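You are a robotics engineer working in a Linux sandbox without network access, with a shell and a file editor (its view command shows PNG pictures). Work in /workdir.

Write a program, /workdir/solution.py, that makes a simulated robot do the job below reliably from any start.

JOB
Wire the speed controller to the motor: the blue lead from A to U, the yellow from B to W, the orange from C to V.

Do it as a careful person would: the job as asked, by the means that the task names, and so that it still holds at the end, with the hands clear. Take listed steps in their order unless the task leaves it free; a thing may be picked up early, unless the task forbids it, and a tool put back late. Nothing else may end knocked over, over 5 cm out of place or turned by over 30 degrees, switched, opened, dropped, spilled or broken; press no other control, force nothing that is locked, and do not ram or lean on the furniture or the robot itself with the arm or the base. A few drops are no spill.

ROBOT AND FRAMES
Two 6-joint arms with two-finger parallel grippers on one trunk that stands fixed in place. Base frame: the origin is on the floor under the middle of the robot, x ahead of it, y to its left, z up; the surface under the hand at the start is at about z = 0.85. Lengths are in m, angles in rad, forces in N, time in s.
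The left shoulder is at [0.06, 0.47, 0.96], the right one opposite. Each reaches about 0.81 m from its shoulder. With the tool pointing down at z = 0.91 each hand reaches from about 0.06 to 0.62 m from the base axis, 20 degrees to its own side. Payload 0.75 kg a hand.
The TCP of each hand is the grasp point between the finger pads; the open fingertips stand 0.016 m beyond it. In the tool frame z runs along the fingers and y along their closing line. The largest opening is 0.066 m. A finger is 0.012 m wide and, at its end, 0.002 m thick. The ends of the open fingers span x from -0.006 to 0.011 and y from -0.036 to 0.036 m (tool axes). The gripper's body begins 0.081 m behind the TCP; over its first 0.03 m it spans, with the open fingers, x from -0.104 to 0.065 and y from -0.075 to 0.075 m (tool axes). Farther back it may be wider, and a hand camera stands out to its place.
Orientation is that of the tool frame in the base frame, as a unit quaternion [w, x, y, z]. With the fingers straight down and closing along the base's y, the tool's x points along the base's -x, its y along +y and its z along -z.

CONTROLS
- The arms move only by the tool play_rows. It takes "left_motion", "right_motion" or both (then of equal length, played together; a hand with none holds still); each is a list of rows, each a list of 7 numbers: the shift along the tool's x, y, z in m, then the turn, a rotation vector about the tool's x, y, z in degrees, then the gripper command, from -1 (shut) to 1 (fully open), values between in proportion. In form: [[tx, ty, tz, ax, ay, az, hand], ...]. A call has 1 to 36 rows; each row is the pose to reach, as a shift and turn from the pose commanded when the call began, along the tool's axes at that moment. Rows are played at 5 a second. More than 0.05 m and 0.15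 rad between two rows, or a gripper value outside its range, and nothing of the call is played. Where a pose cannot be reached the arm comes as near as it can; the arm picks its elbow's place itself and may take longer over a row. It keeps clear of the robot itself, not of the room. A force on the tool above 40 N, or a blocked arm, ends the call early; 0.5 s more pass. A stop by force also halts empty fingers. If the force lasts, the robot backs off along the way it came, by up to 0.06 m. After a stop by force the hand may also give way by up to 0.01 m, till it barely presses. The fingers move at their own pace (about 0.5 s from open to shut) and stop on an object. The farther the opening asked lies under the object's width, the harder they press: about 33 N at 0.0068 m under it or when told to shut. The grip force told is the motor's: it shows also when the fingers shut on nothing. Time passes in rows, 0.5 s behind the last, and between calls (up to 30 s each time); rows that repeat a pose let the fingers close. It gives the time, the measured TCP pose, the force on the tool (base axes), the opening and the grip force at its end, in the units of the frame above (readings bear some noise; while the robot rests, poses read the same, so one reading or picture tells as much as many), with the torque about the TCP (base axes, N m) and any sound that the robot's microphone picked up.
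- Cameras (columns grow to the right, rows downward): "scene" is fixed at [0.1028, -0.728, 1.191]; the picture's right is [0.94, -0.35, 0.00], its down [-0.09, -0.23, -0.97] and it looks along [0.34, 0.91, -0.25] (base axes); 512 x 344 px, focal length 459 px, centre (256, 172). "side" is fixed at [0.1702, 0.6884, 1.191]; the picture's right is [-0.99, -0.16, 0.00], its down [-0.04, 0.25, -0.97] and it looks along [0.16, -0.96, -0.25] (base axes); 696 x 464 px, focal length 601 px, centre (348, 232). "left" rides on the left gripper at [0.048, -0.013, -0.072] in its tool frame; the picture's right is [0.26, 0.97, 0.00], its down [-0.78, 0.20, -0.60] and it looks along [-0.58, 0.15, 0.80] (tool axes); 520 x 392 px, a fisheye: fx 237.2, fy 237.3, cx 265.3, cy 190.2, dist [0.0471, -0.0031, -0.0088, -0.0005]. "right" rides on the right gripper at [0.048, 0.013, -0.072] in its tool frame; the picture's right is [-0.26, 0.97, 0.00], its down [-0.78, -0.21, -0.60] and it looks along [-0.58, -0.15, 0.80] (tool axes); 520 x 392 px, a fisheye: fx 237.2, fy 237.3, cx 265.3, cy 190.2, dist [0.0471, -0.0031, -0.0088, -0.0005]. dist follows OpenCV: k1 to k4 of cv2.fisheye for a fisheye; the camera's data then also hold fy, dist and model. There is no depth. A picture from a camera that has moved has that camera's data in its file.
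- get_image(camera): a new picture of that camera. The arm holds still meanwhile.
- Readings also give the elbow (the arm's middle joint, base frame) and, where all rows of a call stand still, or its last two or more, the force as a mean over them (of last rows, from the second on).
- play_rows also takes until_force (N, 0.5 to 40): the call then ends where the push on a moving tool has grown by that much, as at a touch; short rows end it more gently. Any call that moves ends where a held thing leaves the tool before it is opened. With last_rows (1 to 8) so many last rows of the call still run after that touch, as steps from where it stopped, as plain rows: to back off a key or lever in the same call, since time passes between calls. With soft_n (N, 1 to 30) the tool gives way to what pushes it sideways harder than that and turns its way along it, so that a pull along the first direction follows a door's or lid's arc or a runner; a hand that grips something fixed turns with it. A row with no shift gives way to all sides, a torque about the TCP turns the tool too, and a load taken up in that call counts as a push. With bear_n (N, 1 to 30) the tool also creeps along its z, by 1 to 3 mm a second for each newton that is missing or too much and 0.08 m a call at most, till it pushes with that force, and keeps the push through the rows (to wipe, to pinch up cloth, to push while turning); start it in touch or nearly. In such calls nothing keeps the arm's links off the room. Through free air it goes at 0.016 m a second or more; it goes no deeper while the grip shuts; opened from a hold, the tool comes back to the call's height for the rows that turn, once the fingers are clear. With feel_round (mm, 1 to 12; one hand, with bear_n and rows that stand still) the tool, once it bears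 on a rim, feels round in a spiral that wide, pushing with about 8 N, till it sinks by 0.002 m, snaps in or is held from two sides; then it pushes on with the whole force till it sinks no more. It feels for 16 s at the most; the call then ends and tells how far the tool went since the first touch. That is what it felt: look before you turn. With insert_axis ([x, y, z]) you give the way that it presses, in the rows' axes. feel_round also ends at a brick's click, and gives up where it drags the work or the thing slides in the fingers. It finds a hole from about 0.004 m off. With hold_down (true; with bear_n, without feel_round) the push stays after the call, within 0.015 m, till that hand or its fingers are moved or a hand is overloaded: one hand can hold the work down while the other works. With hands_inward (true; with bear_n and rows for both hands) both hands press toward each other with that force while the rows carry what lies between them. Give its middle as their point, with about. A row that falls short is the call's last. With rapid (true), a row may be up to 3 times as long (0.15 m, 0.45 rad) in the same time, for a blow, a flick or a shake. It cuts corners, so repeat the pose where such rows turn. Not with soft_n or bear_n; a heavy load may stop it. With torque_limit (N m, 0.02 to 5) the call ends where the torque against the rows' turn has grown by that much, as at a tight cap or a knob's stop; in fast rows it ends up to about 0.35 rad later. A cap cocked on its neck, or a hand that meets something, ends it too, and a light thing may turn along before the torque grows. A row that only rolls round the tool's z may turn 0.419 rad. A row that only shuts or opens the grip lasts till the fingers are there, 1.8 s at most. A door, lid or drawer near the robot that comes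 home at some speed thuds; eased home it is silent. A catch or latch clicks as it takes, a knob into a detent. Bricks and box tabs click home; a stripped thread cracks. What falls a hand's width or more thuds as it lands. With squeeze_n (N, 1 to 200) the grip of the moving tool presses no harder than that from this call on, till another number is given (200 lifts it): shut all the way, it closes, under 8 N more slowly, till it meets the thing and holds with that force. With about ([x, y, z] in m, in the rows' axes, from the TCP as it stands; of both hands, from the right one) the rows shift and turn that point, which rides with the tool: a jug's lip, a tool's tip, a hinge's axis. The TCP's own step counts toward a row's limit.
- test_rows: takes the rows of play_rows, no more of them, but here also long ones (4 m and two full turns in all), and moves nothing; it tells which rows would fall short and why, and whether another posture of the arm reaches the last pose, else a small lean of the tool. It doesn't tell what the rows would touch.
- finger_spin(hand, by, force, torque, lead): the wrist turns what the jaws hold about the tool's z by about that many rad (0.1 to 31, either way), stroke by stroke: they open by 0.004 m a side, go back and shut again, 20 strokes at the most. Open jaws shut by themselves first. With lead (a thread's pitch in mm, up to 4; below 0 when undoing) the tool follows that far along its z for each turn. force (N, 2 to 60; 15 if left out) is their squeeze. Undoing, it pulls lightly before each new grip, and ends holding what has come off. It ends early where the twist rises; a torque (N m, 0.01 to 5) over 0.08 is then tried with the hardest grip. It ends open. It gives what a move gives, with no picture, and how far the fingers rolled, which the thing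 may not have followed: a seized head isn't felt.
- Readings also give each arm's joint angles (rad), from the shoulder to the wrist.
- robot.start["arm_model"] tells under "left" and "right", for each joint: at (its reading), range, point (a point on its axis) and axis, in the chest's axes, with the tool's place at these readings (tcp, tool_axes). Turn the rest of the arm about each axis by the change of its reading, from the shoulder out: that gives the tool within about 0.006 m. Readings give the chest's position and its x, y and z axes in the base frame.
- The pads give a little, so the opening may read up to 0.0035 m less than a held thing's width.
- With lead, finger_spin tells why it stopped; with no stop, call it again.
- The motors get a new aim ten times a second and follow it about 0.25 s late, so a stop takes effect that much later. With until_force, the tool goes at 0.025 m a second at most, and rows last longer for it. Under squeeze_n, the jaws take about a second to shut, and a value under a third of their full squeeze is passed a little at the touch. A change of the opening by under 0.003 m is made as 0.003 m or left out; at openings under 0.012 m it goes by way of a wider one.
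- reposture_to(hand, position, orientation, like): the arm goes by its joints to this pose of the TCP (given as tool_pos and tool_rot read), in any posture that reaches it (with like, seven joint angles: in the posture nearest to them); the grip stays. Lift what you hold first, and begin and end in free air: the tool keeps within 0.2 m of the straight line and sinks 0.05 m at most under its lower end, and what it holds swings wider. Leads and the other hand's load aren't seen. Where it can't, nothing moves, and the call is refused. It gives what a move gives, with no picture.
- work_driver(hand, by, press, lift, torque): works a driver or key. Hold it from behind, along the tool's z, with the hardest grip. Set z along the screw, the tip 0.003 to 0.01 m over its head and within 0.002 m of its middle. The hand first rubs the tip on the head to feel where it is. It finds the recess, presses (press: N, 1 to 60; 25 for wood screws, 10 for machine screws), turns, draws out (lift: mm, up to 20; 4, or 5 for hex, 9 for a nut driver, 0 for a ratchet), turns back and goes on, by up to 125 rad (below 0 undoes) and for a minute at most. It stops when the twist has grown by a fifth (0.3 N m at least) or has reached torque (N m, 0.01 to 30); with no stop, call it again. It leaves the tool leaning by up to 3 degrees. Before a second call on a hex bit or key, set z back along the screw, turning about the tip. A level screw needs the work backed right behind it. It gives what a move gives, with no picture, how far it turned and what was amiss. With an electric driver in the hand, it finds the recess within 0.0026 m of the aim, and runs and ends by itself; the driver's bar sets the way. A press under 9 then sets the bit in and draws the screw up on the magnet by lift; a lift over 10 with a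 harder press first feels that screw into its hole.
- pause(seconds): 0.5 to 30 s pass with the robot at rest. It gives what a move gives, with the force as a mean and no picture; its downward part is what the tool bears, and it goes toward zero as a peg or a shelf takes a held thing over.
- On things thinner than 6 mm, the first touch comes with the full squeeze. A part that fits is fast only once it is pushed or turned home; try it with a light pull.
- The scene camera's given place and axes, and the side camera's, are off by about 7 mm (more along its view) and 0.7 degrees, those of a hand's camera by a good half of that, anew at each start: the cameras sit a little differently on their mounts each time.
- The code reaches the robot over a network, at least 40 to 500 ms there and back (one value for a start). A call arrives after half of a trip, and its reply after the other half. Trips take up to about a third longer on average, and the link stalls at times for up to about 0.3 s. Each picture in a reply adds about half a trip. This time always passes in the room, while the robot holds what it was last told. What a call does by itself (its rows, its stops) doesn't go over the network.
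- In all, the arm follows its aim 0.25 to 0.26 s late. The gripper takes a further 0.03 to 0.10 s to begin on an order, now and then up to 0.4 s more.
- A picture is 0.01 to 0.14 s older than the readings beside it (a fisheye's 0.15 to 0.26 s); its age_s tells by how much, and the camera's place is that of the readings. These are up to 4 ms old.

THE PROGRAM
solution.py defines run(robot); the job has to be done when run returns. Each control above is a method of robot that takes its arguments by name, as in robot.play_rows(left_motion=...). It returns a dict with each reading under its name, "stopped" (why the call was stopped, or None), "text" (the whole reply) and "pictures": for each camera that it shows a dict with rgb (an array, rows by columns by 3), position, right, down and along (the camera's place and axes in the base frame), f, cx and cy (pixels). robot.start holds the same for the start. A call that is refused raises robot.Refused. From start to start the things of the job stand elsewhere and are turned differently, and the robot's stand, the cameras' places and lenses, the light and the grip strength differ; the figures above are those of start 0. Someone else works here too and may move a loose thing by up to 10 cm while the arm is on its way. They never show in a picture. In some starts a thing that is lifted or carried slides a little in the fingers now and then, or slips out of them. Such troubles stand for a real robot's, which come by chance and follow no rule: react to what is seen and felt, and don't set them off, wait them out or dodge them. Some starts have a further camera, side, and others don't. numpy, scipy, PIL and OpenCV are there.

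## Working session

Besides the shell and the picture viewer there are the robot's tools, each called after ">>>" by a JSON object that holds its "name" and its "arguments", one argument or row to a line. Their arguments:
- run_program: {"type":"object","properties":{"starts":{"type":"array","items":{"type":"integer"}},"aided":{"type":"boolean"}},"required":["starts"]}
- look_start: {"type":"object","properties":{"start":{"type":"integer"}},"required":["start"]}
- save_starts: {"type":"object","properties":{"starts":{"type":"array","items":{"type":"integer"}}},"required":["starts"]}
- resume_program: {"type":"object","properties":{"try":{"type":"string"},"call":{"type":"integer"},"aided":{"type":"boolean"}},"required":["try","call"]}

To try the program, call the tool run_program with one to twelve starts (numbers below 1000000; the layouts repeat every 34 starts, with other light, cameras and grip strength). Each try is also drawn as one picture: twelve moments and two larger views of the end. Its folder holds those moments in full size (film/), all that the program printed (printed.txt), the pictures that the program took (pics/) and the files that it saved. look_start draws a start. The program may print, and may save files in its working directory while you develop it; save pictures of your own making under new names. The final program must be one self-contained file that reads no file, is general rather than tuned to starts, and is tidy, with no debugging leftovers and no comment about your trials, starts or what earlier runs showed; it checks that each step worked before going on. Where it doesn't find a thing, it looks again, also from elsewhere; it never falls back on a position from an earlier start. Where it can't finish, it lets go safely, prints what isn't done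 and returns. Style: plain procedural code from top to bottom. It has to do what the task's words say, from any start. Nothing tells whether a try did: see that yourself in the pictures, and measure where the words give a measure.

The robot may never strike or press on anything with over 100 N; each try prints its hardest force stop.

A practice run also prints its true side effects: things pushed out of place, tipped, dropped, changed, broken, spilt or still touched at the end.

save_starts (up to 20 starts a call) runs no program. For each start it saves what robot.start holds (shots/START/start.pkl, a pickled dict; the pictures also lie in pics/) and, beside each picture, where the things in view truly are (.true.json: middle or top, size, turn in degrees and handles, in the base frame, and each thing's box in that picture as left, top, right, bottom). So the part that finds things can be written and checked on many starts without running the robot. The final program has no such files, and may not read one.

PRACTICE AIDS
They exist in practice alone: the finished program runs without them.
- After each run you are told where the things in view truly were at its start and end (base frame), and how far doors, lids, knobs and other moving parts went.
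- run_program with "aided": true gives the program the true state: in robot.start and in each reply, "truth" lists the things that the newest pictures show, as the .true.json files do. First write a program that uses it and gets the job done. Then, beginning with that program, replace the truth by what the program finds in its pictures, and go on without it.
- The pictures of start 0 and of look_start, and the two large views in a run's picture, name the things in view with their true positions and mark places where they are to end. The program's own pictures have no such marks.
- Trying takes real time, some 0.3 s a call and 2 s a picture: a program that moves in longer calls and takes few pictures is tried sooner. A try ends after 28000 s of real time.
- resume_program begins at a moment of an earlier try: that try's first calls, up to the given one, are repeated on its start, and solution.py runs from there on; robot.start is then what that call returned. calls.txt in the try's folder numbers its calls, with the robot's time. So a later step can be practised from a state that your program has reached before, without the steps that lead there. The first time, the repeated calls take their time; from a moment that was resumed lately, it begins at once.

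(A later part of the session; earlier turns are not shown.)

View /workdir/v/a.png

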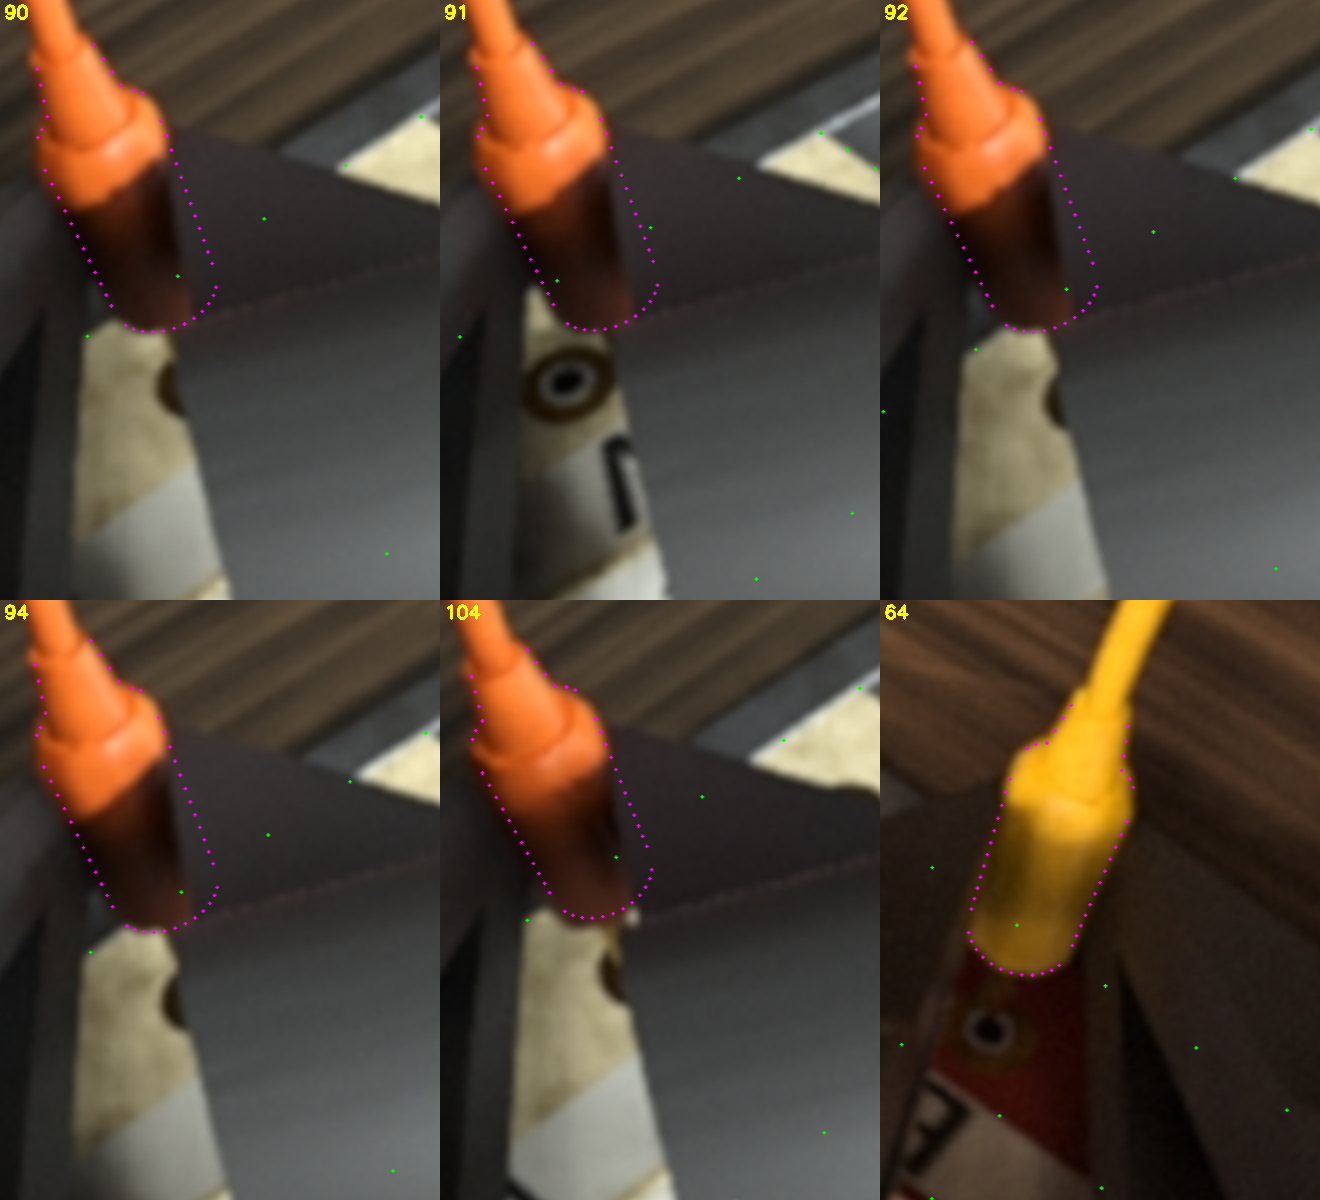

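```bash
cd /workdir && ls && wc -l src/*.py && cat src/a_geometry.py src/b_pictures.py
```

```text
G.pkl
MN.pkl
__pycache__
an1.py
an2.py
build.py
crops.py
dev.py
dev_solution.py
ed.py
fing.pkl
fing.py
fing2.py
kin.py
lay.pkl
lay.py
mont.py
old_g_handling.py
per.py
pics
rec.py
runs
shots
show.py
sol.py
solution.py
src
st1.py
st2.py
st3.pkl
st3.py
st4.pkl
st4.py
st5.py
start0
summ.py
t1.pkl
t1.py
t1.txt
t2.py
t3.py
t4.py
t5.py
t6.py
t7.py
t8.py
v
vis.py
zoom.py
   89 src/a_geometry.py
  128 src/b_pictures.py
  124 src/c_stand.py
   81 src/d_plugs.py
  244 src/e_arms.py
  126 src/f_looking.py
  121 src/g_planning.py
  170 src/h_handling.py
  117 src/i_wiring.py
 1200 total
from itertools import product

import cv2
import numpy as np
from scipy.ndimage import map_coordinates
from scipy.spatial.transform import Rotation

LEADS = {"blue": "AU", "yellow": "BW", "orange": "CV"}
BENCH, SPAN = 0.85, 0.19
X, Y, Z = np.eye(3)


# ------------------------------------------------------------------ geometry

def frame(position=(0, 0, 0), rotation=np.eye(3)):
    T = np.eye(4)
    T[:3, :3], T[:3, 3] = rotation, position
    return T


def turn(vector):
    return cv2.Rodrigues(np.array(vector, float))[0]


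def turn_vector(R):
    return Rotation.from_matrix(R).as_rotvec()


def inverse(T):
    return frame(-T[:3, :3].T @ T[:3, 3], T[:3, :3].T)


def carry(T, points):
    return np.asarray(points, float) @ T[:3, :3].T + T[:3, 3]


def nudged(T, x):
    """T shifted by x[:3] and turned by x[3:], both along its own axes."""
    return T @ frame(x[:3], turn(x[3:]))


def shifted(T, shift):
    return frame(T[:3, 3] + shift, T[:3, :3])


def offset(T, goal):
    """The nudge that takes T to goal."""
    D = inverse(T) @ goal
    return np.r_[D[:3, 3], turn_vector(D[:3, :3])]


def heading(T):
    return np.arctan2(T[1, 0], T[0, 0])


def apart(a, b):
    """The distance between two frames' origins."""
    return np.linalg.norm(a[:3, 3] - b[:3, 3])


def unit(v):
    v = np.asarray(v, float)
    return v / (np.linalg.norm(v, axis=-1, keepdims=True) + 1e-12)


def between(a, b, count, start=0.0, stop=1.0):
    return np.asarray(a) + np.linspace(start, stop, count)[:, None] * np.subtract(b, a)


def slopes(function, x):
    here = function(x)
    return np.stack([(function(x + 1e-5 * e) - here) / 1e-5 for e in np.eye(len(x))], 1)


def least_squares(residuals, x, prior, scale, rounds=3):
    """Robust Gauss-Newton under a zero-mean prior covariance; gives x and its covariance."""
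    information = np.linalg.inv(prior)
    for _ in range(rounds):
        r, J = residuals(x), slopes(residuals, x)
        weight = (1 + (r / scale) ** 2) ** -1.5
        H = J.T @ (J * weight[:, None]) + information
        x = x - np.linalg.solve(H, J.T @ (weight * r) + information @ x)
    return x, np.linalg.inv(H)


def variances(*spreads):
    return np.diag(np.square(np.hstack(spreads)))


# ------------------------------------------------------------------ pictures

HUES = {"blue": (200, 240), "yellow": (37, 66), "orange": (13, 33), "red": (-20, 12)}
CONTRASTS = {"blue": (-1, 0, 1), "yellow": (0.5, 0.5, -1), "orange": (1, 0, -1), "red": (1, -1, 0)}
PURITY = {"blue": 0.3, "yellow": 0.42, "orange": 0.42}

# Outline of one finger in the tool frame, y counted outward from the pad.
TIP_BACK, TIP_FRONT = np.array([0.0051, 0.0006, 0.0218]), np.array([-0.0042, -0.0001, 0.0193])
ROOT_FRONT, KNUCKLE = np.array([-0.0319, 0.0077, -0.055]), np.array([0.0149, 0.0237, -0.0293])
FINGER_BULGE = KNUCKLE + np.array([[0.004, 0, -0.002], [0.01, 0.004, -0.008], [0.02, 0.05, -0.02],
                                   [0, 0.07, -0.06], [-0.03, 0.03, -0.085]])
FINGER_OUTLINES = ([ROOT_FRONT, TIP_FRONT, TIP_BACK, KNUCKLE, *FINGER_BULGE],
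                   [ROOT_FRONT, TIP_FRONT, TIP_BACK, (0.018, 0.006, -0.05)])


def blur(image, sigma):
    return cv2.GaussianBlur(image.astype(np.float32), (0, 0), sigma)


def ramp(value, low, high):
    return np.clip((value - low) / (high - low), 0, 1).astype(np.float32)


def sample(field, pixels, outside=0.0):
    return map_coordinates(field, [pixels[..., 1], pixels[..., 0]], order=1, cval=outside)


def camera_pose(picture):
    axes = np.array([picture["right"], picture["down"], picture["along"]]).T
    return frame(picture["position"], Rotation.from_matrix(axes).as_matrix())


def project(view, points):
    """Fisheye pixels of points that are given in the camera's frame."""
    x, y, z = points[..., 0], points[..., 1], points[..., 2]
    r = np.hypot(x, y) + 1e-12
    angle, k = np.arctan2(r, z), view["dist"]
    s = np.minimum(angle * angle, 2)
    scale = angle * (1 + s * (k[0] + s * (k[1] + s * (k[2] + s * k[3])))) / r
    return np.stack([view["cx"] + view["f"] * x * scale, view["cy"] + view["fy"] * y * scale], -1)


def prepare(picture, gains):
    """A picture together with the colour maps that the searches use."""
    view = dict(picture)
    rgb = blur(picture["rgb"], 0.6) * np.float32(gains) / 255
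    hue, saturation, value = cv2.split(cv2.cvtColor(rgb, cv2.COLOR_RGB2HSV))
    hue = (hue + 60) % 360 - 60
    for name, (low, high) in HUES.items():
        bright = ramp(value, 0.1, 0.2) if name == "red" else ramp(value, 0.28, 0.48)
        view[name] = ramp(hue, low - 3, low + 3) * ramp(-hue, -high - 3, -high + 3) * ramp(saturation, 0.45, 0.6) * bright
    view["pale"] = ramp(rgb.min(2), 0.2, 0.36) * ramp(rgb[..., 0] - rgb[..., 2], -0.12, -0.04) * ramp(-saturation, -0.62, -0.5)
    view["colour"], view["hidden"] = rgb, np.zeros(hue.shape, np.float32)
    return view


def unmasked(view):
    return dict(view, hidden=0 * view["hidden"])


def finger_points(points, side, opening):
    return (np.asarray(points, float) + opening / 2 * Y) * (1, side, 1)


def outline_mask(view, T, corners):
    """The pixels inside a ring of corners that T takes into the camera's frame."""
    path = np.vstack([between(a, b, 12) for a, b in zip(corners, np.roll(corners, -1, 0))])
    mask = np.zeros(view["hidden"].shape, np.uint8)
    return cv2.fillPoly(mask, [np.round(project(view, carry(T, path))).astype(np.int32)], 1)


def hand_mask(view, mount, opening):
    """The pixels that show the hand itself or lie outside the lens."""
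    rows, columns = np.indices(view["hidden"].shape)
    mask = np.hypot(columns - view["cx"], rows - view["cy"]) > 1.07 * view["f"]
    for side in (-1, 1):
        for outline in FINGER_OUTLINES:
            mask |= outline_mask(view, inverse(mount), finger_points(outline, side, opening)) > 0
    return mask.astype(np.float32)


def match_edges(view, T, points, along, outward, field, reach, least):
    """Rows (point, normal, pixel) for the edge points at which the field falls outward within reach."""
    pixels = project(view, carry(T, points))
    normals = unit(project(view, carry(T, points + 1e-4 * along)) - pixels)[:, ::-1] * (1, -1)
    normals *= np.sign(((project(view, carry(T, points + 1e-4 * outward)) - pixels) * normals).sum(1))[:, None]
    steps = np.arange(-reach - 1.25, reach + 1.3, 0.25)
    profile = sample(field, pixels[:, None] + steps[None, :, None] * normals[:, None])
    fall, steps = profile[:, :-10] - profile[:, 10:], steps[5:-5]
    best = np.argmax(fall * (1 - 0.3 * (steps / reach) ** 2), 1)
    peak = fall[np.arange(len(best)), best]
    weight = np.maximum(fall - 0.6 * peak[:, None], 0) * (np.abs(steps - steps[best, None]) < 2.1) + 1e-12
    found = pixels + (weight @ steps / weight.sum(1))[:, None] * normals
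    good = (peak > least) & (best > 0) & (best < len(steps) - 1)
    for step in (-2.5, 2.5):
        good &= sample(view["hidden"], found + step * normals, 1.0) < 0.1
    return np.hstack([points, normals, found])[good]


def misfit(view, T, rows):
    return ((project(view, carry(T, rows[:, :3])) - rows[:, 5:7]) * rows[:, 3:5]).sum(1)


def match_fingers(view, mount, reach):
    """Rows that tie the fingers' outlines to a picture with a light background."""
    darkness = -np.log(view["colour"].max(2) + 0.12) if reach > 5 else -view["colour"].max(2)
    rows = []
    for side in (-1, 1):
        knuckle, back, front, root = finger_points([KNUCKLE, TIP_BACK, TIP_FRONT, ROOT_FRONT], side, view["opening"])
        edges = [(knuckle, back, between(knuckle, back, 14, 0.2, 0.93), X)]
        if side * mount[1, 3] < 0 or view["opening"] > 0.05:
            edges += [(back, front, between(back, front, 4, 0.25, 0.75), Z - side * Y),
                      (front, root, between(front, root, 16, 0.06, 0.95), -side * Y)]
        for a, b, points, outward in edges:
            rows.append(match_edges(view, inverse(mount), points, unit(b - a), outward, darkness, reach, 0.1))
    return np.vstack(rows)


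def fit_mount(views, mount):
    """Where the camera sits on the hand, and the share of outline points that agree."""
    x = np.zeros(6)
    for reach in (22, 14, 8, 4, 3):
        matches = [match_fingers(view, nudged(mount, x), reach) for view in views]
        residuals = lambda x: np.hstack([misfit(v, inverse(nudged(mount, x)), m) for v, m in zip(views, matches)]) / 0.5
        x, _ = least_squares(residuals, x, variances([0.004] * 3, [0.007] * 3), reach / 1.5)
    return nudged(mount, x), (np.abs(residuals(x)) < 2).sum() / (55 * len(views))
```

```bash
cd /workdir && cat src/c_stand.py src/d_plugs.py
```

```text
# ------------------------------------------------------------------ the test stand
# Its frame: origin on the bench under the middle of the socket faces, x into them, y to the left, z up.

SOCKETS = {name: np.array([0, y, 0.032]) for name, y in zip("ABCUVW", (0.122, 0.086, 0.05, -0.05, -0.086, -0.122))}
INNER, OUTER, FOOT, TOP, BLOCK_DEPTH = 0.0308, 0.1412, 0.0141, 0.058, 0.0225
LABEL_LOW, LABEL_HIGH = 0.0416, 0.0563

# Straight edges: the two ends, the outward side, and the mix of red, green and blue that falls there.
STAND_EDGES = [
    ((0, INNER, LABEL_LOW), (0, OUTER, LABEL_LOW), -Z, (0, 1, 0)),
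    ((0, INNER, LABEL_HIGH), (0, OUTER, LABEL_HIGH), Z, (0, 1, 0)),
    ((0.022, INNER, TOP), (0.022, OUTER, TOP), X, (0, 1, 0)),
    ((0, INNER, FOOT), (0, OUTER, FOOT), -Z, CONTRASTS["red"]),
    ((0, INNER, FOOT), (0, INNER, LABEL_LOW), -Y, CONTRASTS["red"]),
    ((0, OUTER, FOOT), (0, OUTER, LABEL_LOW), Y, CONTRASTS["red"]),
    ((0, -INNER, FOOT), (0, -OUTER, FOOT), -Z, (1, 0, 0)),
    ((BLOCK_DEPTH, -INNER, TOP), (BLOCK_DEPTH, -OUTER, TOP), X, (1, 0, 0)),
    ((0, -INNER, FOOT), (0, -INNER, TOP), Y, (1, 0, 0)),
    ((0, -OUTER, FOOT), (0, -OUTER, TOP), -Y, (1, 0, 0))]


def stand_patches():
    """Points on and round the stand, each with how much red and how much pale speak for it there."""
    rows = [(*centre, -2, -2) for centre in SOCKETS.values()]
    for y in np.arange(0.036, 0.14, 0.009):
        rows += [(0, y, 0.019, 1, -1), (0, y, 0.024, 1, -1), (0, y, 0.039, 0.5, -0.5), (0, -y, 0.019, -1, 1),
                 (0, -y, 0.024, -1, 1), (0, -y, 0.040, -1, 1), (0.034, -y, TOP, -0.5, -0.5)]
        for side in (-y, y):
            rows += [(0, side, 0.046, -1, 1), (0, side, 0.054, -1, 1), (0.01, side, TOP, -1, 1),
                     (0, side, 0.008, -1, -1), (-0.012, side, 0, -1, -1)]
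    for z in np.arange(0.016, 0.054, 0.005):
        rows += [(0, y, z, -1, -1) for y in (-0.152, -0.145, -0.018, 0.018, 0.145, 0.152)]
    return np.array(rows)


STAND_PATCHES = stand_patches()


def patch_values(view, field, poses, points):
    """The field at these points for each of many poses, nought where they are hidden."""
    poses, points = poses.astype(np.float32), points.astype(np.float32)
    pixels = project(view, points @ poses[:, :3, :3].transpose(0, 2, 1) + poses[:, None, :3, 3])
    return cv2.remap(field * (1 - view["hidden"]), pixels.astype(np.float32), None, cv2.INTER_LINEAR)


def stand_scores(view, poses, smooth):
    """How well the stand's colours fit at each pose in the camera: 1 for a perfect view of all of it."""
    fields = {3: blur(view["red"], smooth), 4: blur(view["pale"], smooth)}
    total = sum(patch_values(view, field, poses, STAND_PATCHES[:, :3]) @ STAND_PATCHES[:, k] for k, field in fields.items())
    return total / np.maximum(STAND_PATCHES[:, 3:], 0).sum()


def frames(x):
    poses = np.tile(np.eye(4), (len(x), 1, 1))
    poses[:, :3, 3], poses[:, :3, :3] = x[:, :3], Rotation.from_rotvec(x[:, 3:]).as_matrix()
    return poses


def search(score, prior, counts):
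    """The nudge with the best score(nudges, smooth), by random search in a shrinking cloud."""
    random, root = np.random.default_rng(0), np.linalg.cholesky(prior)
    seeds = np.zeros((1, 6))
    for count, size, smooth in zip(counts, (1.3, 0.4, 0.25, 0.12, 0.06), (3, 2.5, 2, 1.5, 1)):
        z = np.vstack([seeds, seeds[random.integers(len(seeds), size=count)] + size * random.normal(size=(count, 6))])
        scores = score(z @ root.T, smooth)
        order = np.argsort(0.004 * (z ** 2).sum(1) - scores)
        seeds = z[order[:15]]
    return root @ seeds[0], scores[order[0]]


def match_socket(view, T, centre, reach):
    """The pixel at which a socket shows, searched within reach (m) on its face, or None."""
    cell, half = 0.00025, 30
    span = half + int(reach / cell)
    across, up = np.meshgrid(*[np.arange(-span, span + 1) * cell] * 2)
    pixels = project(view, carry(T, centre + np.stack([0 * up, across, up], -1)))
    shown, patch = sample(view["hidden"], pixels, 1.0) < 0.1, sample(view["colour"][..., 0], pixels)
    radius = np.hypot(across, up)[span - half:span + half + 1, span - half:span + half + 1]
    pattern = np.select([radius < 0.0022, radius < 0.0032, radius < 0.0041, radius < 0.0062], [0.05, 0.85, 0.1, 0.45], 1.0)
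    pixel_size, disc = np.linalg.norm(carry(T, centre)) / view["f"] / cell, np.float32(radius < 0.0075)
    best, found = 0.6, None
    for soft in (0.8, 1.4):
        scores = cv2.matchTemplate(patch, blur(pattern, soft * pixel_size), cv2.TM_CCOEFF_NORMED, mask=disc)
        scores = np.nan_to_num(scores, posinf=0, neginf=0)
        row, column = np.unravel_index(scores.argmax(), scores.shape)
        inside = 0 < min(row, column) and max(row, column) < len(scores) - 1
        whole = shown[row:row + 2 * half + 1, column:column + 2 * half + 1][radius < 0.0062].mean() > 0.97
        if inside and whole and scores[row, column] > best:
            fine = [(a - c) / (2 * (a - 2 * b + c) - 1e-9) for a, b, c in
                    (scores[row, column - 1:column + 2], scores[row - 1:row + 2, column])]
            spot = centre + cell * np.array([0, column + fine[0] + half - span, row + fine[1] + half - span])
            best, found = scores[row, column], project(view, carry(T, spot))
    return found


def match_stand(view, T, reach, taken):
    """Rows that tie the stand's edges and free sockets to the picture, and how many might have."""
    eye, rows, possible = inverse(T)[:3, 3], [np.zeros((0, 7))], 0
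    for a, b, outward, mix in STAND_EDGES:
        if outward[1] and (eye - a) @ outward > -0.003 or outward[0] and eye[2] < TOP + 0.03:
            continue
        count = int(np.linalg.norm(np.subtract(b, a)) / 0.005)
        points = between(a, b, count, 0.6 / count, 1 - 0.6 / count)
        possible += (sample(view["hidden"], project(view, carry(T, points)), 1.0) < 0.1).sum()
        field = view["colour"] @ np.float32(mix)
        rows.append(match_edges(view, T, points, unit(np.subtract(b, a)), outward, field, reach, 0.06))
    for name, centre in SOCKETS.items():
        pixel = None if name in taken else match_socket(view, T, centre, 0.0007 * reach + 0.0005)
        if pixel is not None:
            rows.append([[*centre, 2.5, 0, *pixel], [*centre, 0, 2.5, *pixel]])
    return np.vstack(rows), possible


def fit_stand(view, guess, prior, x, taken):
    """Refines the nudge x of the stand's guessed pose in the camera.

    Gives it with its covariance, the number of points that agree and the number that might have."""
    for reach in (7, 4, 2.5, 2):
        rows, possible = match_stand(view, nudged(guess, x), reach, taken)
        residuals = lambda x: misfit(view, nudged(guess, x), rows) / 0.7
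        x, covariance = least_squares(residuals, x, prior, reach / 1.4)
    return x, covariance, (np.abs(residuals(x)) < 1.5).sum(), possible


# ------------------------------------------------------------------ plugs
# A plug's frame: origin in the middle of the shoulder that meets the socket, x along the pin.

PIN, BODY, RADIUS = 0.015, 0.0242, 0.00625
CONE, CONE_WIDE, CONE_NARROW = 0.0093, 0.0045, 0.0027


def plug_outline(eye):
    """Points of the plug's outline as seen from eye, with the outline's direction and outward side at each."""
    facing, distance = np.arctan2(eye[2], eye[1]), np.hypot(eye[1], eye[2])
    ring = lambda angle: np.array([0, np.cos(facing + angle), np.sin(facing + angle)])
    rows = []
    for side in (-1, 1):
        for x0, r0, x1, r1, count in ((0, RADIUS, -BODY, RADIUS, 12), (-BODY, CONE_WIDE, -BODY - CONE, CONE_NARROW, 4)):
            grazing = ring(side * np.arccos(np.clip((r0 + (r1 - r0) / (x1 - x0) * (eye[0] - x0)) / distance, -1, 1)))
            a, b = x0 * X + r0 * grazing, x1 * X + r1 * grazing
            rows += [(*p, *unit(b - a), *grazing) for p in between(a, b, count, 0.35 if x0 else 0.06, 0.92)]
        for x, outward, angles in ((0, X, (0.1, 0.3, 0.5, 0.7, 0.9, 1.1)), (-BODY, -X, (0.95, 1.15))):
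            for angle in angles:
                angle = side * (np.pi - angle if (eye[0] - x) * outward[0] > 0 else angle)
                rows.append((*(x * X + RADIUS * ring(angle)), *ring(angle + np.pi / 2), *outward))
    return np.split(np.array(rows), 3, 1)


def match_plug(view, colour, plug, reach):
    """Rows that tie the plug's outline to the picture; its colour has to show inside them, in light or in shadow."""
    T = inverse(view["eye"]) @ plug
    field = view["colour"] @ np.float32(CONTRASTS[colour])
    rows = match_edges(unmasked(view), T, *plug_outline(inverse(T)[:3, 3]), field, reach, 0.025)
    inside = rows[:, 5:7] - 2.5 * rows[:, 3:5]
    return rows[sample(field, inside) > 0.02 + PURITY[colour] * sample(view["colour"].max(2), inside)]


def fit_plug(views, colour, guess, prior, x=np.zeros(6), reaches=(6, 4, 2.5, 2)):
    """The plug's pose from its outline in one or more views, its covariance and the share of points that agree."""
    for reach in reaches:
        matches = [(view, match_plug(view, colour, nudged(guess, x), reach)) for view in views]
        residuals = lambda x: np.hstack([misfit(v, inverse(v["eye"]) @ nudged(guess, x), m) for v, m in matches]) / 0.7
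        x, covariance = least_squares(residuals, x, prior, reach / 1.4)
    return nudged(guess, x), covariance, (np.abs(residuals(x)) < 1.5).sum() / (48 * len(views))


# Points in and round a plug, each with how much the lead's colour there speaks for it.
PLUG_PATCHES = np.array([(x, y, 0, 1) for x in (-0.003, -0.008, -0.012, -0.016, -0.021) for y in (-0.0035, 0, 0.0035)]
                        + [(x, 0, 0, 2) for x in (-0.027, -0.031, -0.035, -0.039)]
                        + [(x, y, 0, -1) for x in (-0.004, -0.012, -0.02) for y in (-0.011, 0.011)]
                        + [(x, y, 0, -1) for x in (-0.032, -0.038) for y in (-0.0075, 0.0075)]
                        + [(x, y, 0, -1.5) for x in (0.008, 0.012) for y in (-0.003, 0, 0.003)])
LYING = variances(0.004, 0.004, 0.002, 1e-4, 0.04, 0.15)
MAP_CELL, MAP_CORNER, MAP_SHAPE = 0.001, np.array([0.08, -0.45]), (620, 1150)


def plug_scores(view, colour, poses):
    values = patch_values(view, view[colour], inverse(view["eye"]) @ poses, PLUG_PATCHES[:, :3])
    return values @ PLUG_PATCHES[:, 3] / np.maximum(PLUG_PATCHES[:, 3], 0).sum()


def bench_pixels(view, height):
    """For each cell of the bench's map, the pixel that shows the point at this height above it."""
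    cells = np.stack(np.indices(MAP_SHAPE, np.float32), -1) * np.float32(MAP_CELL) + np.float32(MAP_CORNER)
    T = inverse(view["eye"]).astype(np.float32)
    return project(view, cells @ T[:3, :2].T + np.float32(carry(T, (0, 0, BENCH + height)))).astype(np.float32)


def lying_plugs(view, colour):
    """The plugs of this colour that the view shows lying on the bench, as (pose, quality)."""
    grid = np.meshgrid(np.arange(-6, 7, 2) / 1000, np.arange(-6, 7, 2) / 1000, np.arange(0, 6.28, 0.13))
    trials = frames(np.insert(np.stack(grid, -1).reshape(-1, 3), [2, 2, 2], 0, 1)) @ frame(BODY / 2 * X)
    shown = cv2.remap(view[colour] * (1 - view["hidden"]), bench_pixels(view, RADIUS), None, cv2.INTER_LINEAR)
    blobs, found = blur(shown, 4.5) - 1.2 * blur(shown, 14), []
    peaks = np.argwhere((blobs == cv2.dilate(blobs, np.ones((21, 21)))) & (blobs > 0.22))
    for peak in sorted(peaks, key=lambda peak: -blobs[tuple(peak)])[:10]:
        poses = frame((*(MAP_CORNER + MAP_CELL * peak), BENCH + RADIUS)) @ trials
        scores = plug_scores(view, colour, poses)
        if scores.max() > 0.55:
            pose, _, share = fit_plug([view], colour, poses[scores.argmax()], LYING)
            if share > 0.6:
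                found.append((pose, share * scores.max()))
    return found
```

```bash
cd /workdir && cat src/e_arms.py src/f_looking.py
```

```text
# ------------------------------------------------------------------ arms
# The readings come from the motors, so a Kalman filter tracks what they leave out: for each arm the offsets of the
# joints and of the tool and the joints' slack, and with them the stand's place and heading.

JOINTS = [0, 1, 3, 4, 5, 6]
STIFFNESS = np.array([85.0, 320, 240, 70, 150, 10])
LAG_RISING = np.array([-0.004, 0.003, 0.002, -0.004, -0.006, -0.005])
LAG_FALLING = np.array([0.004, 0.028, 0.018, 0.004, 0.006, 0.005])
SLACK = np.array([0.002, 0.003, 0.003, 0.01, 0.012, 0.01])
ARM_ERRORS = variances([0.01, 0.015, 0.02, 0.04, 0.04, 0.04], [0.003] * 3, [0.025] * 3, SLACK)
FULL_OPENING = 0.066
HAND_SPHERES = np.array([[0, 0, 0.008, 0.013], [-0.004, 0, -0.015, 0.022], [-0.008, 0, -0.048, 0.036],
                         [-0.012, -0.055, -0.095, 0.027], [-0.012, 0.055, -0.095, 0.027], [-0.01, 0, -0.1, 0.04],
                         [0, 0, -0.15, 0.04], [-0.078, 0, -0.115, 0.033], [0.05, 0, -0.078, 0.022]])


def read_pose(reading, hand):
    w, x, y, z = reading[hand + "_tool_rot"]
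    return frame(reading[hand + "_tool_pos"], Rotation.from_quat([x, y, z, w]).as_matrix())


def new_arm(start, hand, first_state):
    model, pose = start["arm_model"][hand], read_pose(start, hand)
    arm = {"hand": hand, "side": 1 if hand == "left" else -1, "states": first_state + np.arange(18),
           "chest": frame(start["chest position"], Rotation.from_matrix(np.transpose(start["chest axes"])).as_matrix()),
           "rest": frame(model["tcp"], Rotation.from_matrix(np.transpose(model["tool_axes"])).as_matrix()),
           "at": np.array(model["at"])[JOINTS], "range": np.array(model["range"])[JOINTS],
           "points": np.array(model["point"])[JOINTS], "axes": unit(np.array(model["axis"])[JOINTS]),
           "mount": inverse(pose) @ camera_pose(start["pictures"][hand]), "gains": np.ones(3),
           "lags": np.array([LAG_RISING, LAG_FALLING]), "opening": start[hand + "_grip_width"], "asked": FULL_OPENING}
    arm["q"] = read_joints(arm, start)
    arm["aim"] = arm["q"] - arm["lags"].mean(0)
    arm["command"] = kinematics(arm, arm["aim"])[0]
    return arm


def kinematics(arm, q):
    """The tool's pose, its Jacobian and the joints' places."""
    T, points, axes = arm["chest"], np.empty((6, 3)), np.empty((6, 3))
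    for j, (point, axis) in enumerate(zip(arm["points"], arm["axes"])):
        points[j], axes[j] = carry(T, point), T[:3, :3] @ axis
        R = turn(axis * (q[j] - arm["at"][j]))
        T = T @ frame(point - R @ point, R)
    T = T @ arm["rest"]
    return T, np.vstack([np.cross(axes, T[:3, 3] - points).T, axes.T]), points


def inverse_kinematics(arm, goal, q):
    for _ in range(25):
        T, J, _ = kinematics(arm, q)
        error = np.r_[goal[:3, 3] - T[:3, 3], turn_vector(goal[:3, :3] @ T[:3, :3].T)]
        if np.abs(error).max() < 1e-6:
            return q
        step = J.T @ np.linalg.solve(J @ J.T + 1e-6 * np.eye(6), error)
        q = q + step * min(1, 0.5 / np.abs(step).max())
    return None


def tool_pose(cell, arm, q=None, state=None):
    """Where the tool truly is at the joint readings q."""
    errors = (cell["state"] if state is None else state)[arm["states"]]
    return nudged(kinematics(arm, (arm["q"] if q is None else q) + errors[:6] + errors[12:])[0], errors[6:12])


def stand_pose(cell, state=None):
    x, y, angle = (cell["state"] if state is None else state)[:3]
    return frame((x, y, BENCH), turn(angle * Z))


def joints_for(cell, arm, goal, seed=None, margin=1.0):
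    """Joint readings that put the tool truly at goal, well inside the arm's reach, or None."""
    errors = cell["state"][arm["states"]]
    goal = goal @ inverse(nudged(np.eye(4), errors[6:12]))
    if seed is None:
        x, y = goal[:2, 3] - carry(arm["chest"], arm["points"][0])[:2]
        swing, yaw = np.arctan2(y, x), heading(goal) + np.pi
        seed = np.array([-arm["side"] * swing, 0.4, 1.2, 0, 1.5, arm["side"] * (yaw - swing)])
    q = inverse_kinematics(arm, goal, seed)
    if q is None:
        return None
    q = (q - errors[:6] - errors[12:] + np.pi) % (2 * np.pi) - np.pi
    inside = (q > arm["range"][:, 0] + 0.15 * margin).all() and (q < arm["range"][:, 1] - 0.15 * margin).all()
    return q if inside and q[2] > 0.15 + 0.3 * margin and q[4] > 0.15 + 0.2 * margin and abs(q[3]) < 1.9 else None


def hand_axes(yaw, tilt, roll):
    """Fingers down and closing across the heading yaw; tilt swings them forward and roll to the left."""
    return turn(yaw * Z) @ turn(roll * X) @ turn((np.pi - tilt) * Y)


def other_arm(cell, arm):
    return cell["arms"][arm["side"] > 0]


def hand_spheres(cell, arm, q):
    """Centres and radii of balls that cover the hand and the forearm."""
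    elbow, wrist = kinematics(arm, q)[2][[2, 4]]
    centres = np.vstack([carry(tool_pose(cell, arm, q), HAND_SPHERES[:, :3]), between(wrist, elbow, 6)])
    return centres, np.r_[HAND_SPHERES[:, 3], [0.045] * 6]


def gap_between(spheres, others):
    (a, a_radii), (b, b_radii) = spheres, others
    return (np.linalg.norm(a[:, None] - b, axis=2) - a_radii[:, None] - b_radii).min()


def loosen(cell, arm, amount):
    """After a move or a load, less is known of the joints' slack."""
    slack, kept = arm["states"][12:], np.exp(-amount / 0.4)
    cell["state"][slack] *= kept
    cell["covariance"][slack] *= kept
    cell["covariance"][:, slack] *= kept
    cell["covariance"][slack, slack] += (1 - kept ** 2) * SLACK ** 2


def read_joints(arm, reading):
    """The joint readings, refined by the finer reading of the tool's position."""
    q = np.array(reading[arm["hand"] + "_joint angles"])[JOINTS]
    T, J, _ = kinematics(arm, q)
    return q + J[:3].T @ np.linalg.solve(J[:3] @ J[:3].T + 0.005 * np.eye(3), reading[arm["hand"] + "_tool_pos"] - T[:3, 3])


def take_reading(cell, reading):
    """Keeps what a reply tells. A stop leaves both arms commanded to where they are."""
    cell["heard"] += str(reading.get("heard", ""))
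    for arm in cell["arms"]:
        q = read_joints(arm, reading)
        loosen(cell, arm, np.abs(q - arm["q"]).max())
        arm["q"], arm["opening"] = q, reading[arm["hand"] + "_grip_width"]
        arm["load"] = np.r_[reading[arm["hand"] + "_force"], reading[arm["hand"] + "_ft_torque"]]
        if reading["stopped"]:
            arm["aim"], arm["command"] = q, read_pose(reading, arm["hand"])


def play(cell, arm, aims, **options):
    """Commands these joint aims, one a row; tells why the call was stopped, if it was."""
    grip = float(np.clip(2 * arm["asked"] / FULL_OPENING - 1, -1, 1))
    for first in range(0, len(aims), 36):
        poses = [kinematics(arm, aim)[0] for aim in aims[first:first + 36]]
        steps = [offset(arm["command"], pose) for pose in poses]
        rows = [[*map(float, step[:3]), *map(float, np.degrees(step[3:])), grip] for step in steps]
        reading = cell["robot"].play_rows(**{arm["hand"] + "_motion": rows}, **options)
        arm["aim"], arm["command"] = aims[first + len(poses) - 1], poses[-1]
        take_reading(cell, reading)
        if "out of reach" in reading["text"]:
            arm["aim"], arm["command"] = arm["q"], read_pose(reading, arm["hand"])
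            return "out of reach"
        if reading["stopped"]:
            return reading["stopped"]
    return None


def aims_along(arm, path):
    """Joint aims that take the readings along this path, leading each joint by its friction and sag."""
    aims, last, aim = [], arm["q"], arm["aim"]
    for q in path:
        moving = np.abs(q - last) > 0.0004
        goal = np.where(moving, q - np.where(q > last, *arm["lags"]), aim)
        change = np.abs(offset(kinematics(arm, aim)[0], kinematics(arm, goal)[0]))
        count = int(max(np.linalg.norm(change[:3]) / 0.045, np.linalg.norm(change[3:]) / 0.135)) + 1
        aims += list(between(aim, goal, count + 1)[1:])
        last, aim = np.where(moving, q, last), goal
    return aims


def path_to(cell, arm, start, goal, pace):
    """Joint readings from start to goal, with the tool on a straight line, easing in and out."""
    a, b = tool_pose(cell, arm, start), tool_pose(cell, arm, goal)
    length = max(np.linalg.norm(b[:3, 3] - a[:3, 3]) / pace, np.abs(goal - start).max() / (4 * pace))
    path = []
    for share in np.sin(np.linspace(0, np.pi / 2, int(1.3 * length) + 2)[1:-1]) ** 1.5:
        q = start + share * (goal - start)
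        straight = frame(a[:3, 3] + share * (b[:3, 3] - a[:3, 3]), tool_pose(cell, arm, q)[:3, :3])
        better = joints_for(cell, arm, straight, q, margin=0)
        path.append(q if better is None else better)
    return path + [goal]


def move(cell, arm, *goals, pace=0.03, free=True):
    """Takes the tool through these poses; tells whether it went all the way. Free moves teach the joints' lags."""
    path, before = [arm["q"]], arm["q"]
    for goal in goals:
        q = joints_for(cell, arm, goal, margin=0)
        if q is None:
            return False
        path += path_to(cell, arm, path[-1], q, pace)
    aims = aims_along(arm, path[1:])
    if play(cell, arm, aims + aims[-1:]):
        return False
    last_leg = path[-1] - path[max(0, len(path) - 3)]
    for j in np.flatnonzero((np.abs(last_leg) > 0.001) & free):
        way = int(last_leg[j] < 0)
        surprise = np.clip(arm["q"][j] - arm["aim"][j] - arm["lags"][way, j], -0.012, 0.012)
        arm["lags"][way, j] += 0.45 * surprise
        arm["lags"][1 - way, j] += 0.15 * surprise * (abs(arm["q"][j] - before[j]) > 0.02)
    return True


def set_opening(cell, arm, opening):
    arm["asked"] = opening
    play(cell, arm, [arm["aim"]] * 3)


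def reposture(cell, arm, goal):
    """A free move by the joints, after which the commanded pose is known again."""
    aim = joints_for(cell, arm, goal) - arm["lags"].mean(0)
    command = kinematics(arm, aim)[0]
    x, y, z, w = map(float, Rotation.from_matrix(command[:3, :3]).as_quat())
    like = [float(angle) for angle in np.insert(aim, 2, 0)]
    reading = cell["robot"].reposture_to(hand=arm["hand"], position=command[:3, 3].tolist(), orientation=[w, x, y, z], like=like)
    arm["aim"], arm["command"] = aim, command
    take_reading(cell, reading)


def lean(cell, arm, goal, force):
    """Commands the tool to goal, and as far beyond as the soft joints need to push with this force."""
    q = joints_for(cell, arm, goal, arm["q"], margin=0)
    if q is None:
        return False
    bend = kinematics(arm, q)[1][:3].T @ force / STIFFNESS
    share = np.clip(0.5 + bend / 0.01, 0, 1)
    aim = q + bend - share * arm["lags"][0] - (1 - share) * arm["lags"][1]
    aim = np.clip(aim, arm["range"][:, 0] + 0.1, arm["range"][:, 1] - 0.1)
    way = offset(arm["command"], kinematics(arm, aim)[0])
    count = int(max(np.linalg.norm(way[:3]) / 0.008, np.linalg.norm(way[3:]) / 0.1)) + 2
    stopped = play(cell, arm, [*between(arm["aim"], aim, count)[1:], aim])
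    loosen(cell, arm, 0.3)
    return not stopped


def feel_in(cell, arm, direction, force):
    """Feels for a hole along this direction and pushes into it; the arm ends relaxed."""
    axis = tool_pose(cell, arm)[:3, :3].T @ direction
    reading = cell["robot"].play_rows(**{arm["hand"] + "_motion": [[0, 0, 0, 0, 0, 0, -1]] * 3},
                                      bear_n=force, feel_round=4, insert_axis=axis.tolist())
    take_reading(cell, reading)
    loosen(cell, arm, 0.3)
    if not reading["stopped"]:
        arm["aim"] = arm["q"] - kinematics(arm, arm["q"])[1].T @ arm["load"] / STIFFNESS - arm["lags"].mean(0)
        arm["command"] = kinematics(arm, arm["aim"])[0]
        lean(cell, arm, tool_pose(cell, arm), np.zeros(3))
        play(cell, arm, [arm["aim"] + (0, 0.02, 0, 0, 0, 0)], until_force=0.5)


# ------------------------------------------------------------------ looking

WALL_TINT, BRISK = np.array([1.04, 1, 0.92]), 0.043


def take_picture(cell, arm):
    view = prepare(cell["robot"].get_image(camera=arm["hand"])["pictures"][arm["hand"]], arm["gains"])
    view["opening"], view["eye"] = arm["opening"], tool_pose(cell, arm) @ arm["mount"]
    view["hidden"] = hand_mask(view, arm["mount"], arm["opening"])
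    return view


def calibrate_camera(cell, arm):
    """Shows the fingers against the wall, to learn the camera's seat on the hand and its colour cast."""
    for across, tilt in ((0.2, 1.15), (0.3, 1.05), (0.15, 1.25)):
        reposture(cell, arm, frame((0.38, arm["side"] * across, BENCH + 0.28), hand_axes(0, tilt, 0)))
        views = []
        for opening in (0.014, FULL_OPENING):
            set_opening(cell, arm, opening)
            views.append(unmasked(take_picture(cell, arm)))
        mount, agreement = fit_mount(views, arm["mount"])
        if agreement > 0.75:
            wall = np.median(views[-1]["colour"][230:320, 225:295].reshape(-1, 3), 0)
            arm["mount"], arm["gains"] = mount, np.clip(wall[1] / wall * WALL_TINT, 0.75, 1.35)
            return True
    return False


def seen_stand(cell, arm, state):
    return inverse(tool_pose(cell, arm, state=state) @ arm["mount"]) @ stand_pose(cell, state)


def register(cell, arm, view):
    """Fits the stand in this view and, if it is there, updates the filter; tells whether it was."""
    state, covariance = cell["state"], cell["covariance"]
    guess = seen_stand(cell, arm, state)
    H = slopes(lambda s: offset(guess, seen_stand(cell, arm, s)), state)
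    prior = H @ covariance @ H.T + variances([1e-4] * 6)
    start = np.zeros(6)
    if np.sqrt(np.trace(prior[:3, :3])) > 0.008:
        start, _ = search(lambda x, smooth: stand_scores(view, guess @ frames(x), smooth), prior, (4000, 2000, 1500, 1000, 800))
    x, posterior, agreeing, possible = fit_stand(view, guess, 2 * prior, start, cell["plugged"])
    view["share"], view["possible"] = agreeing / max(possible, 1), possible
    if agreeing < max(20, 0.55 * possible):
        return False
    gain = covariance @ H.T @ np.linalg.inv(prior)
    for _ in range(3):
        state = state + gain @ (x - offset(guess, seen_stand(cell, arm, state)))
    kept = prior @ np.linalg.inv(prior + posterior) @ posterior
    cell["state"], cell["covariance"] = state, covariance - gain @ (prior - kept) @ gain.T
    view["eye"] = tool_pose(cell, arm) @ arm["mount"]
    return True


def look(cell, arm):
    """A picture from this hand, with the camera's true pose as far as the stand in it tells."""
    view = take_picture(cell, arm)
    view["registered"] = register(cell, arm, view)
    return view


def unsettle_stand(cell, shift, angle):
    cell["covariance"][:3, :3] += variances(shift, shift, angle)


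def search_stand(cell, arm, view):
    """Looks for the stand all over the bench in this view."""
    grid = np.meshgrid(np.arange(0.25, 0.68, 0.008), np.arange(-0.3, 0.36, 0.008), np.arange(-0.6, 0.61, 0.1))
    grid = np.stack(grid, -1).reshape(-1, 3)
    poses = frames(np.insert(grid, [2, 2, 2], [BENCH, 0, 0], 1))
    scores = np.hstack([stand_scores(view, inverse(view["eye"]) @ part, 3) for part in np.array_split(poses, 12)])
    cell["state"][:3] = grid[scores.argmax()]
    cell["covariance"][:3], cell["covariance"][:, :3] = 0, 0
    unsettle_stand(cell, 0.02, 0.08)
    return scores.max() > 0.2 and register(cell, arm, view)


def rise(cell, arm, height):
    """Takes the tool straight up to this height over the bench, if it is lower."""
    tool = tool_pose(cell, arm)
    if tool[2, 3] < BENCH + height - 0.01:
        move(cell, arm, shifted(tool, (BENCH + height - tool[2, 3]) * Z), free=False)


def stand_aside(cell, arm):
    rest = frame((0.31, arm["side"] * 0.33, BENCH + 0.22), hand_axes(0, 0.1, 0))
    if np.linalg.norm(tool_pose(cell, arm)[:3, 3] - rest[:3, 3]) > 0.03:
        rise(cell, arm, 0.13)
        move(cell, arm, rest, pace=BRISK)


def look_from(cell, arm, pose):
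    """A look from this pose with the fingers wide open."""
    rise(cell, arm, 0.11)
    arm["asked"] = FULL_OPENING
    move(cell, arm, pose, pace=BRISK)
    return look(cell, arm)


def close_view(cell, arm):
    return stand_pose(cell) @ frame((-0.06, arm["side"] * 0.06, 0.12), hand_axes(0, 0.42, -arm["side"] * 0.3))


def find_stand(cell):
    """Searches for the stand from several places and confirms it from close by."""
    for ahead, across in ((0.34, 0.05), (0.42, 0.1), (0.27, 0.0)):
        for arm in cell["arms"]:
            kept = cell["state"].copy(), cell["covariance"].copy()
            stand_aside(cell, other_arm(cell, arm))
            rise(cell, arm, 0.13)
            arm["asked"] = FULL_OPENING
            move(cell, arm, frame((ahead, arm["side"] * across, BENCH + 0.23), hand_axes(0, 0.25, -arm["side"] * 0.25)), pace=BRISK)
            view = take_picture(cell, arm)
            if search_stand(cell, arm, view) and look_from(cell, arm, close_view(cell, arm))["registered"]:
                return True
            cell["state"], cell["covariance"] = kept
    return False


def new_cell(robot):
    arms = [new_arm(robot.start, "left", 3), new_arm(robot.start, "right", 21)]
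    covariance = np.zeros((39, 39))
    covariance[3:21, 3:21], covariance[21:, 21:] = ARM_ERRORS, ARM_ERRORS
    return {"robot": robot, "arms": arms, "state": np.zeros(39), "covariance": covariance, "plugged": {}, "heard": ""}
```

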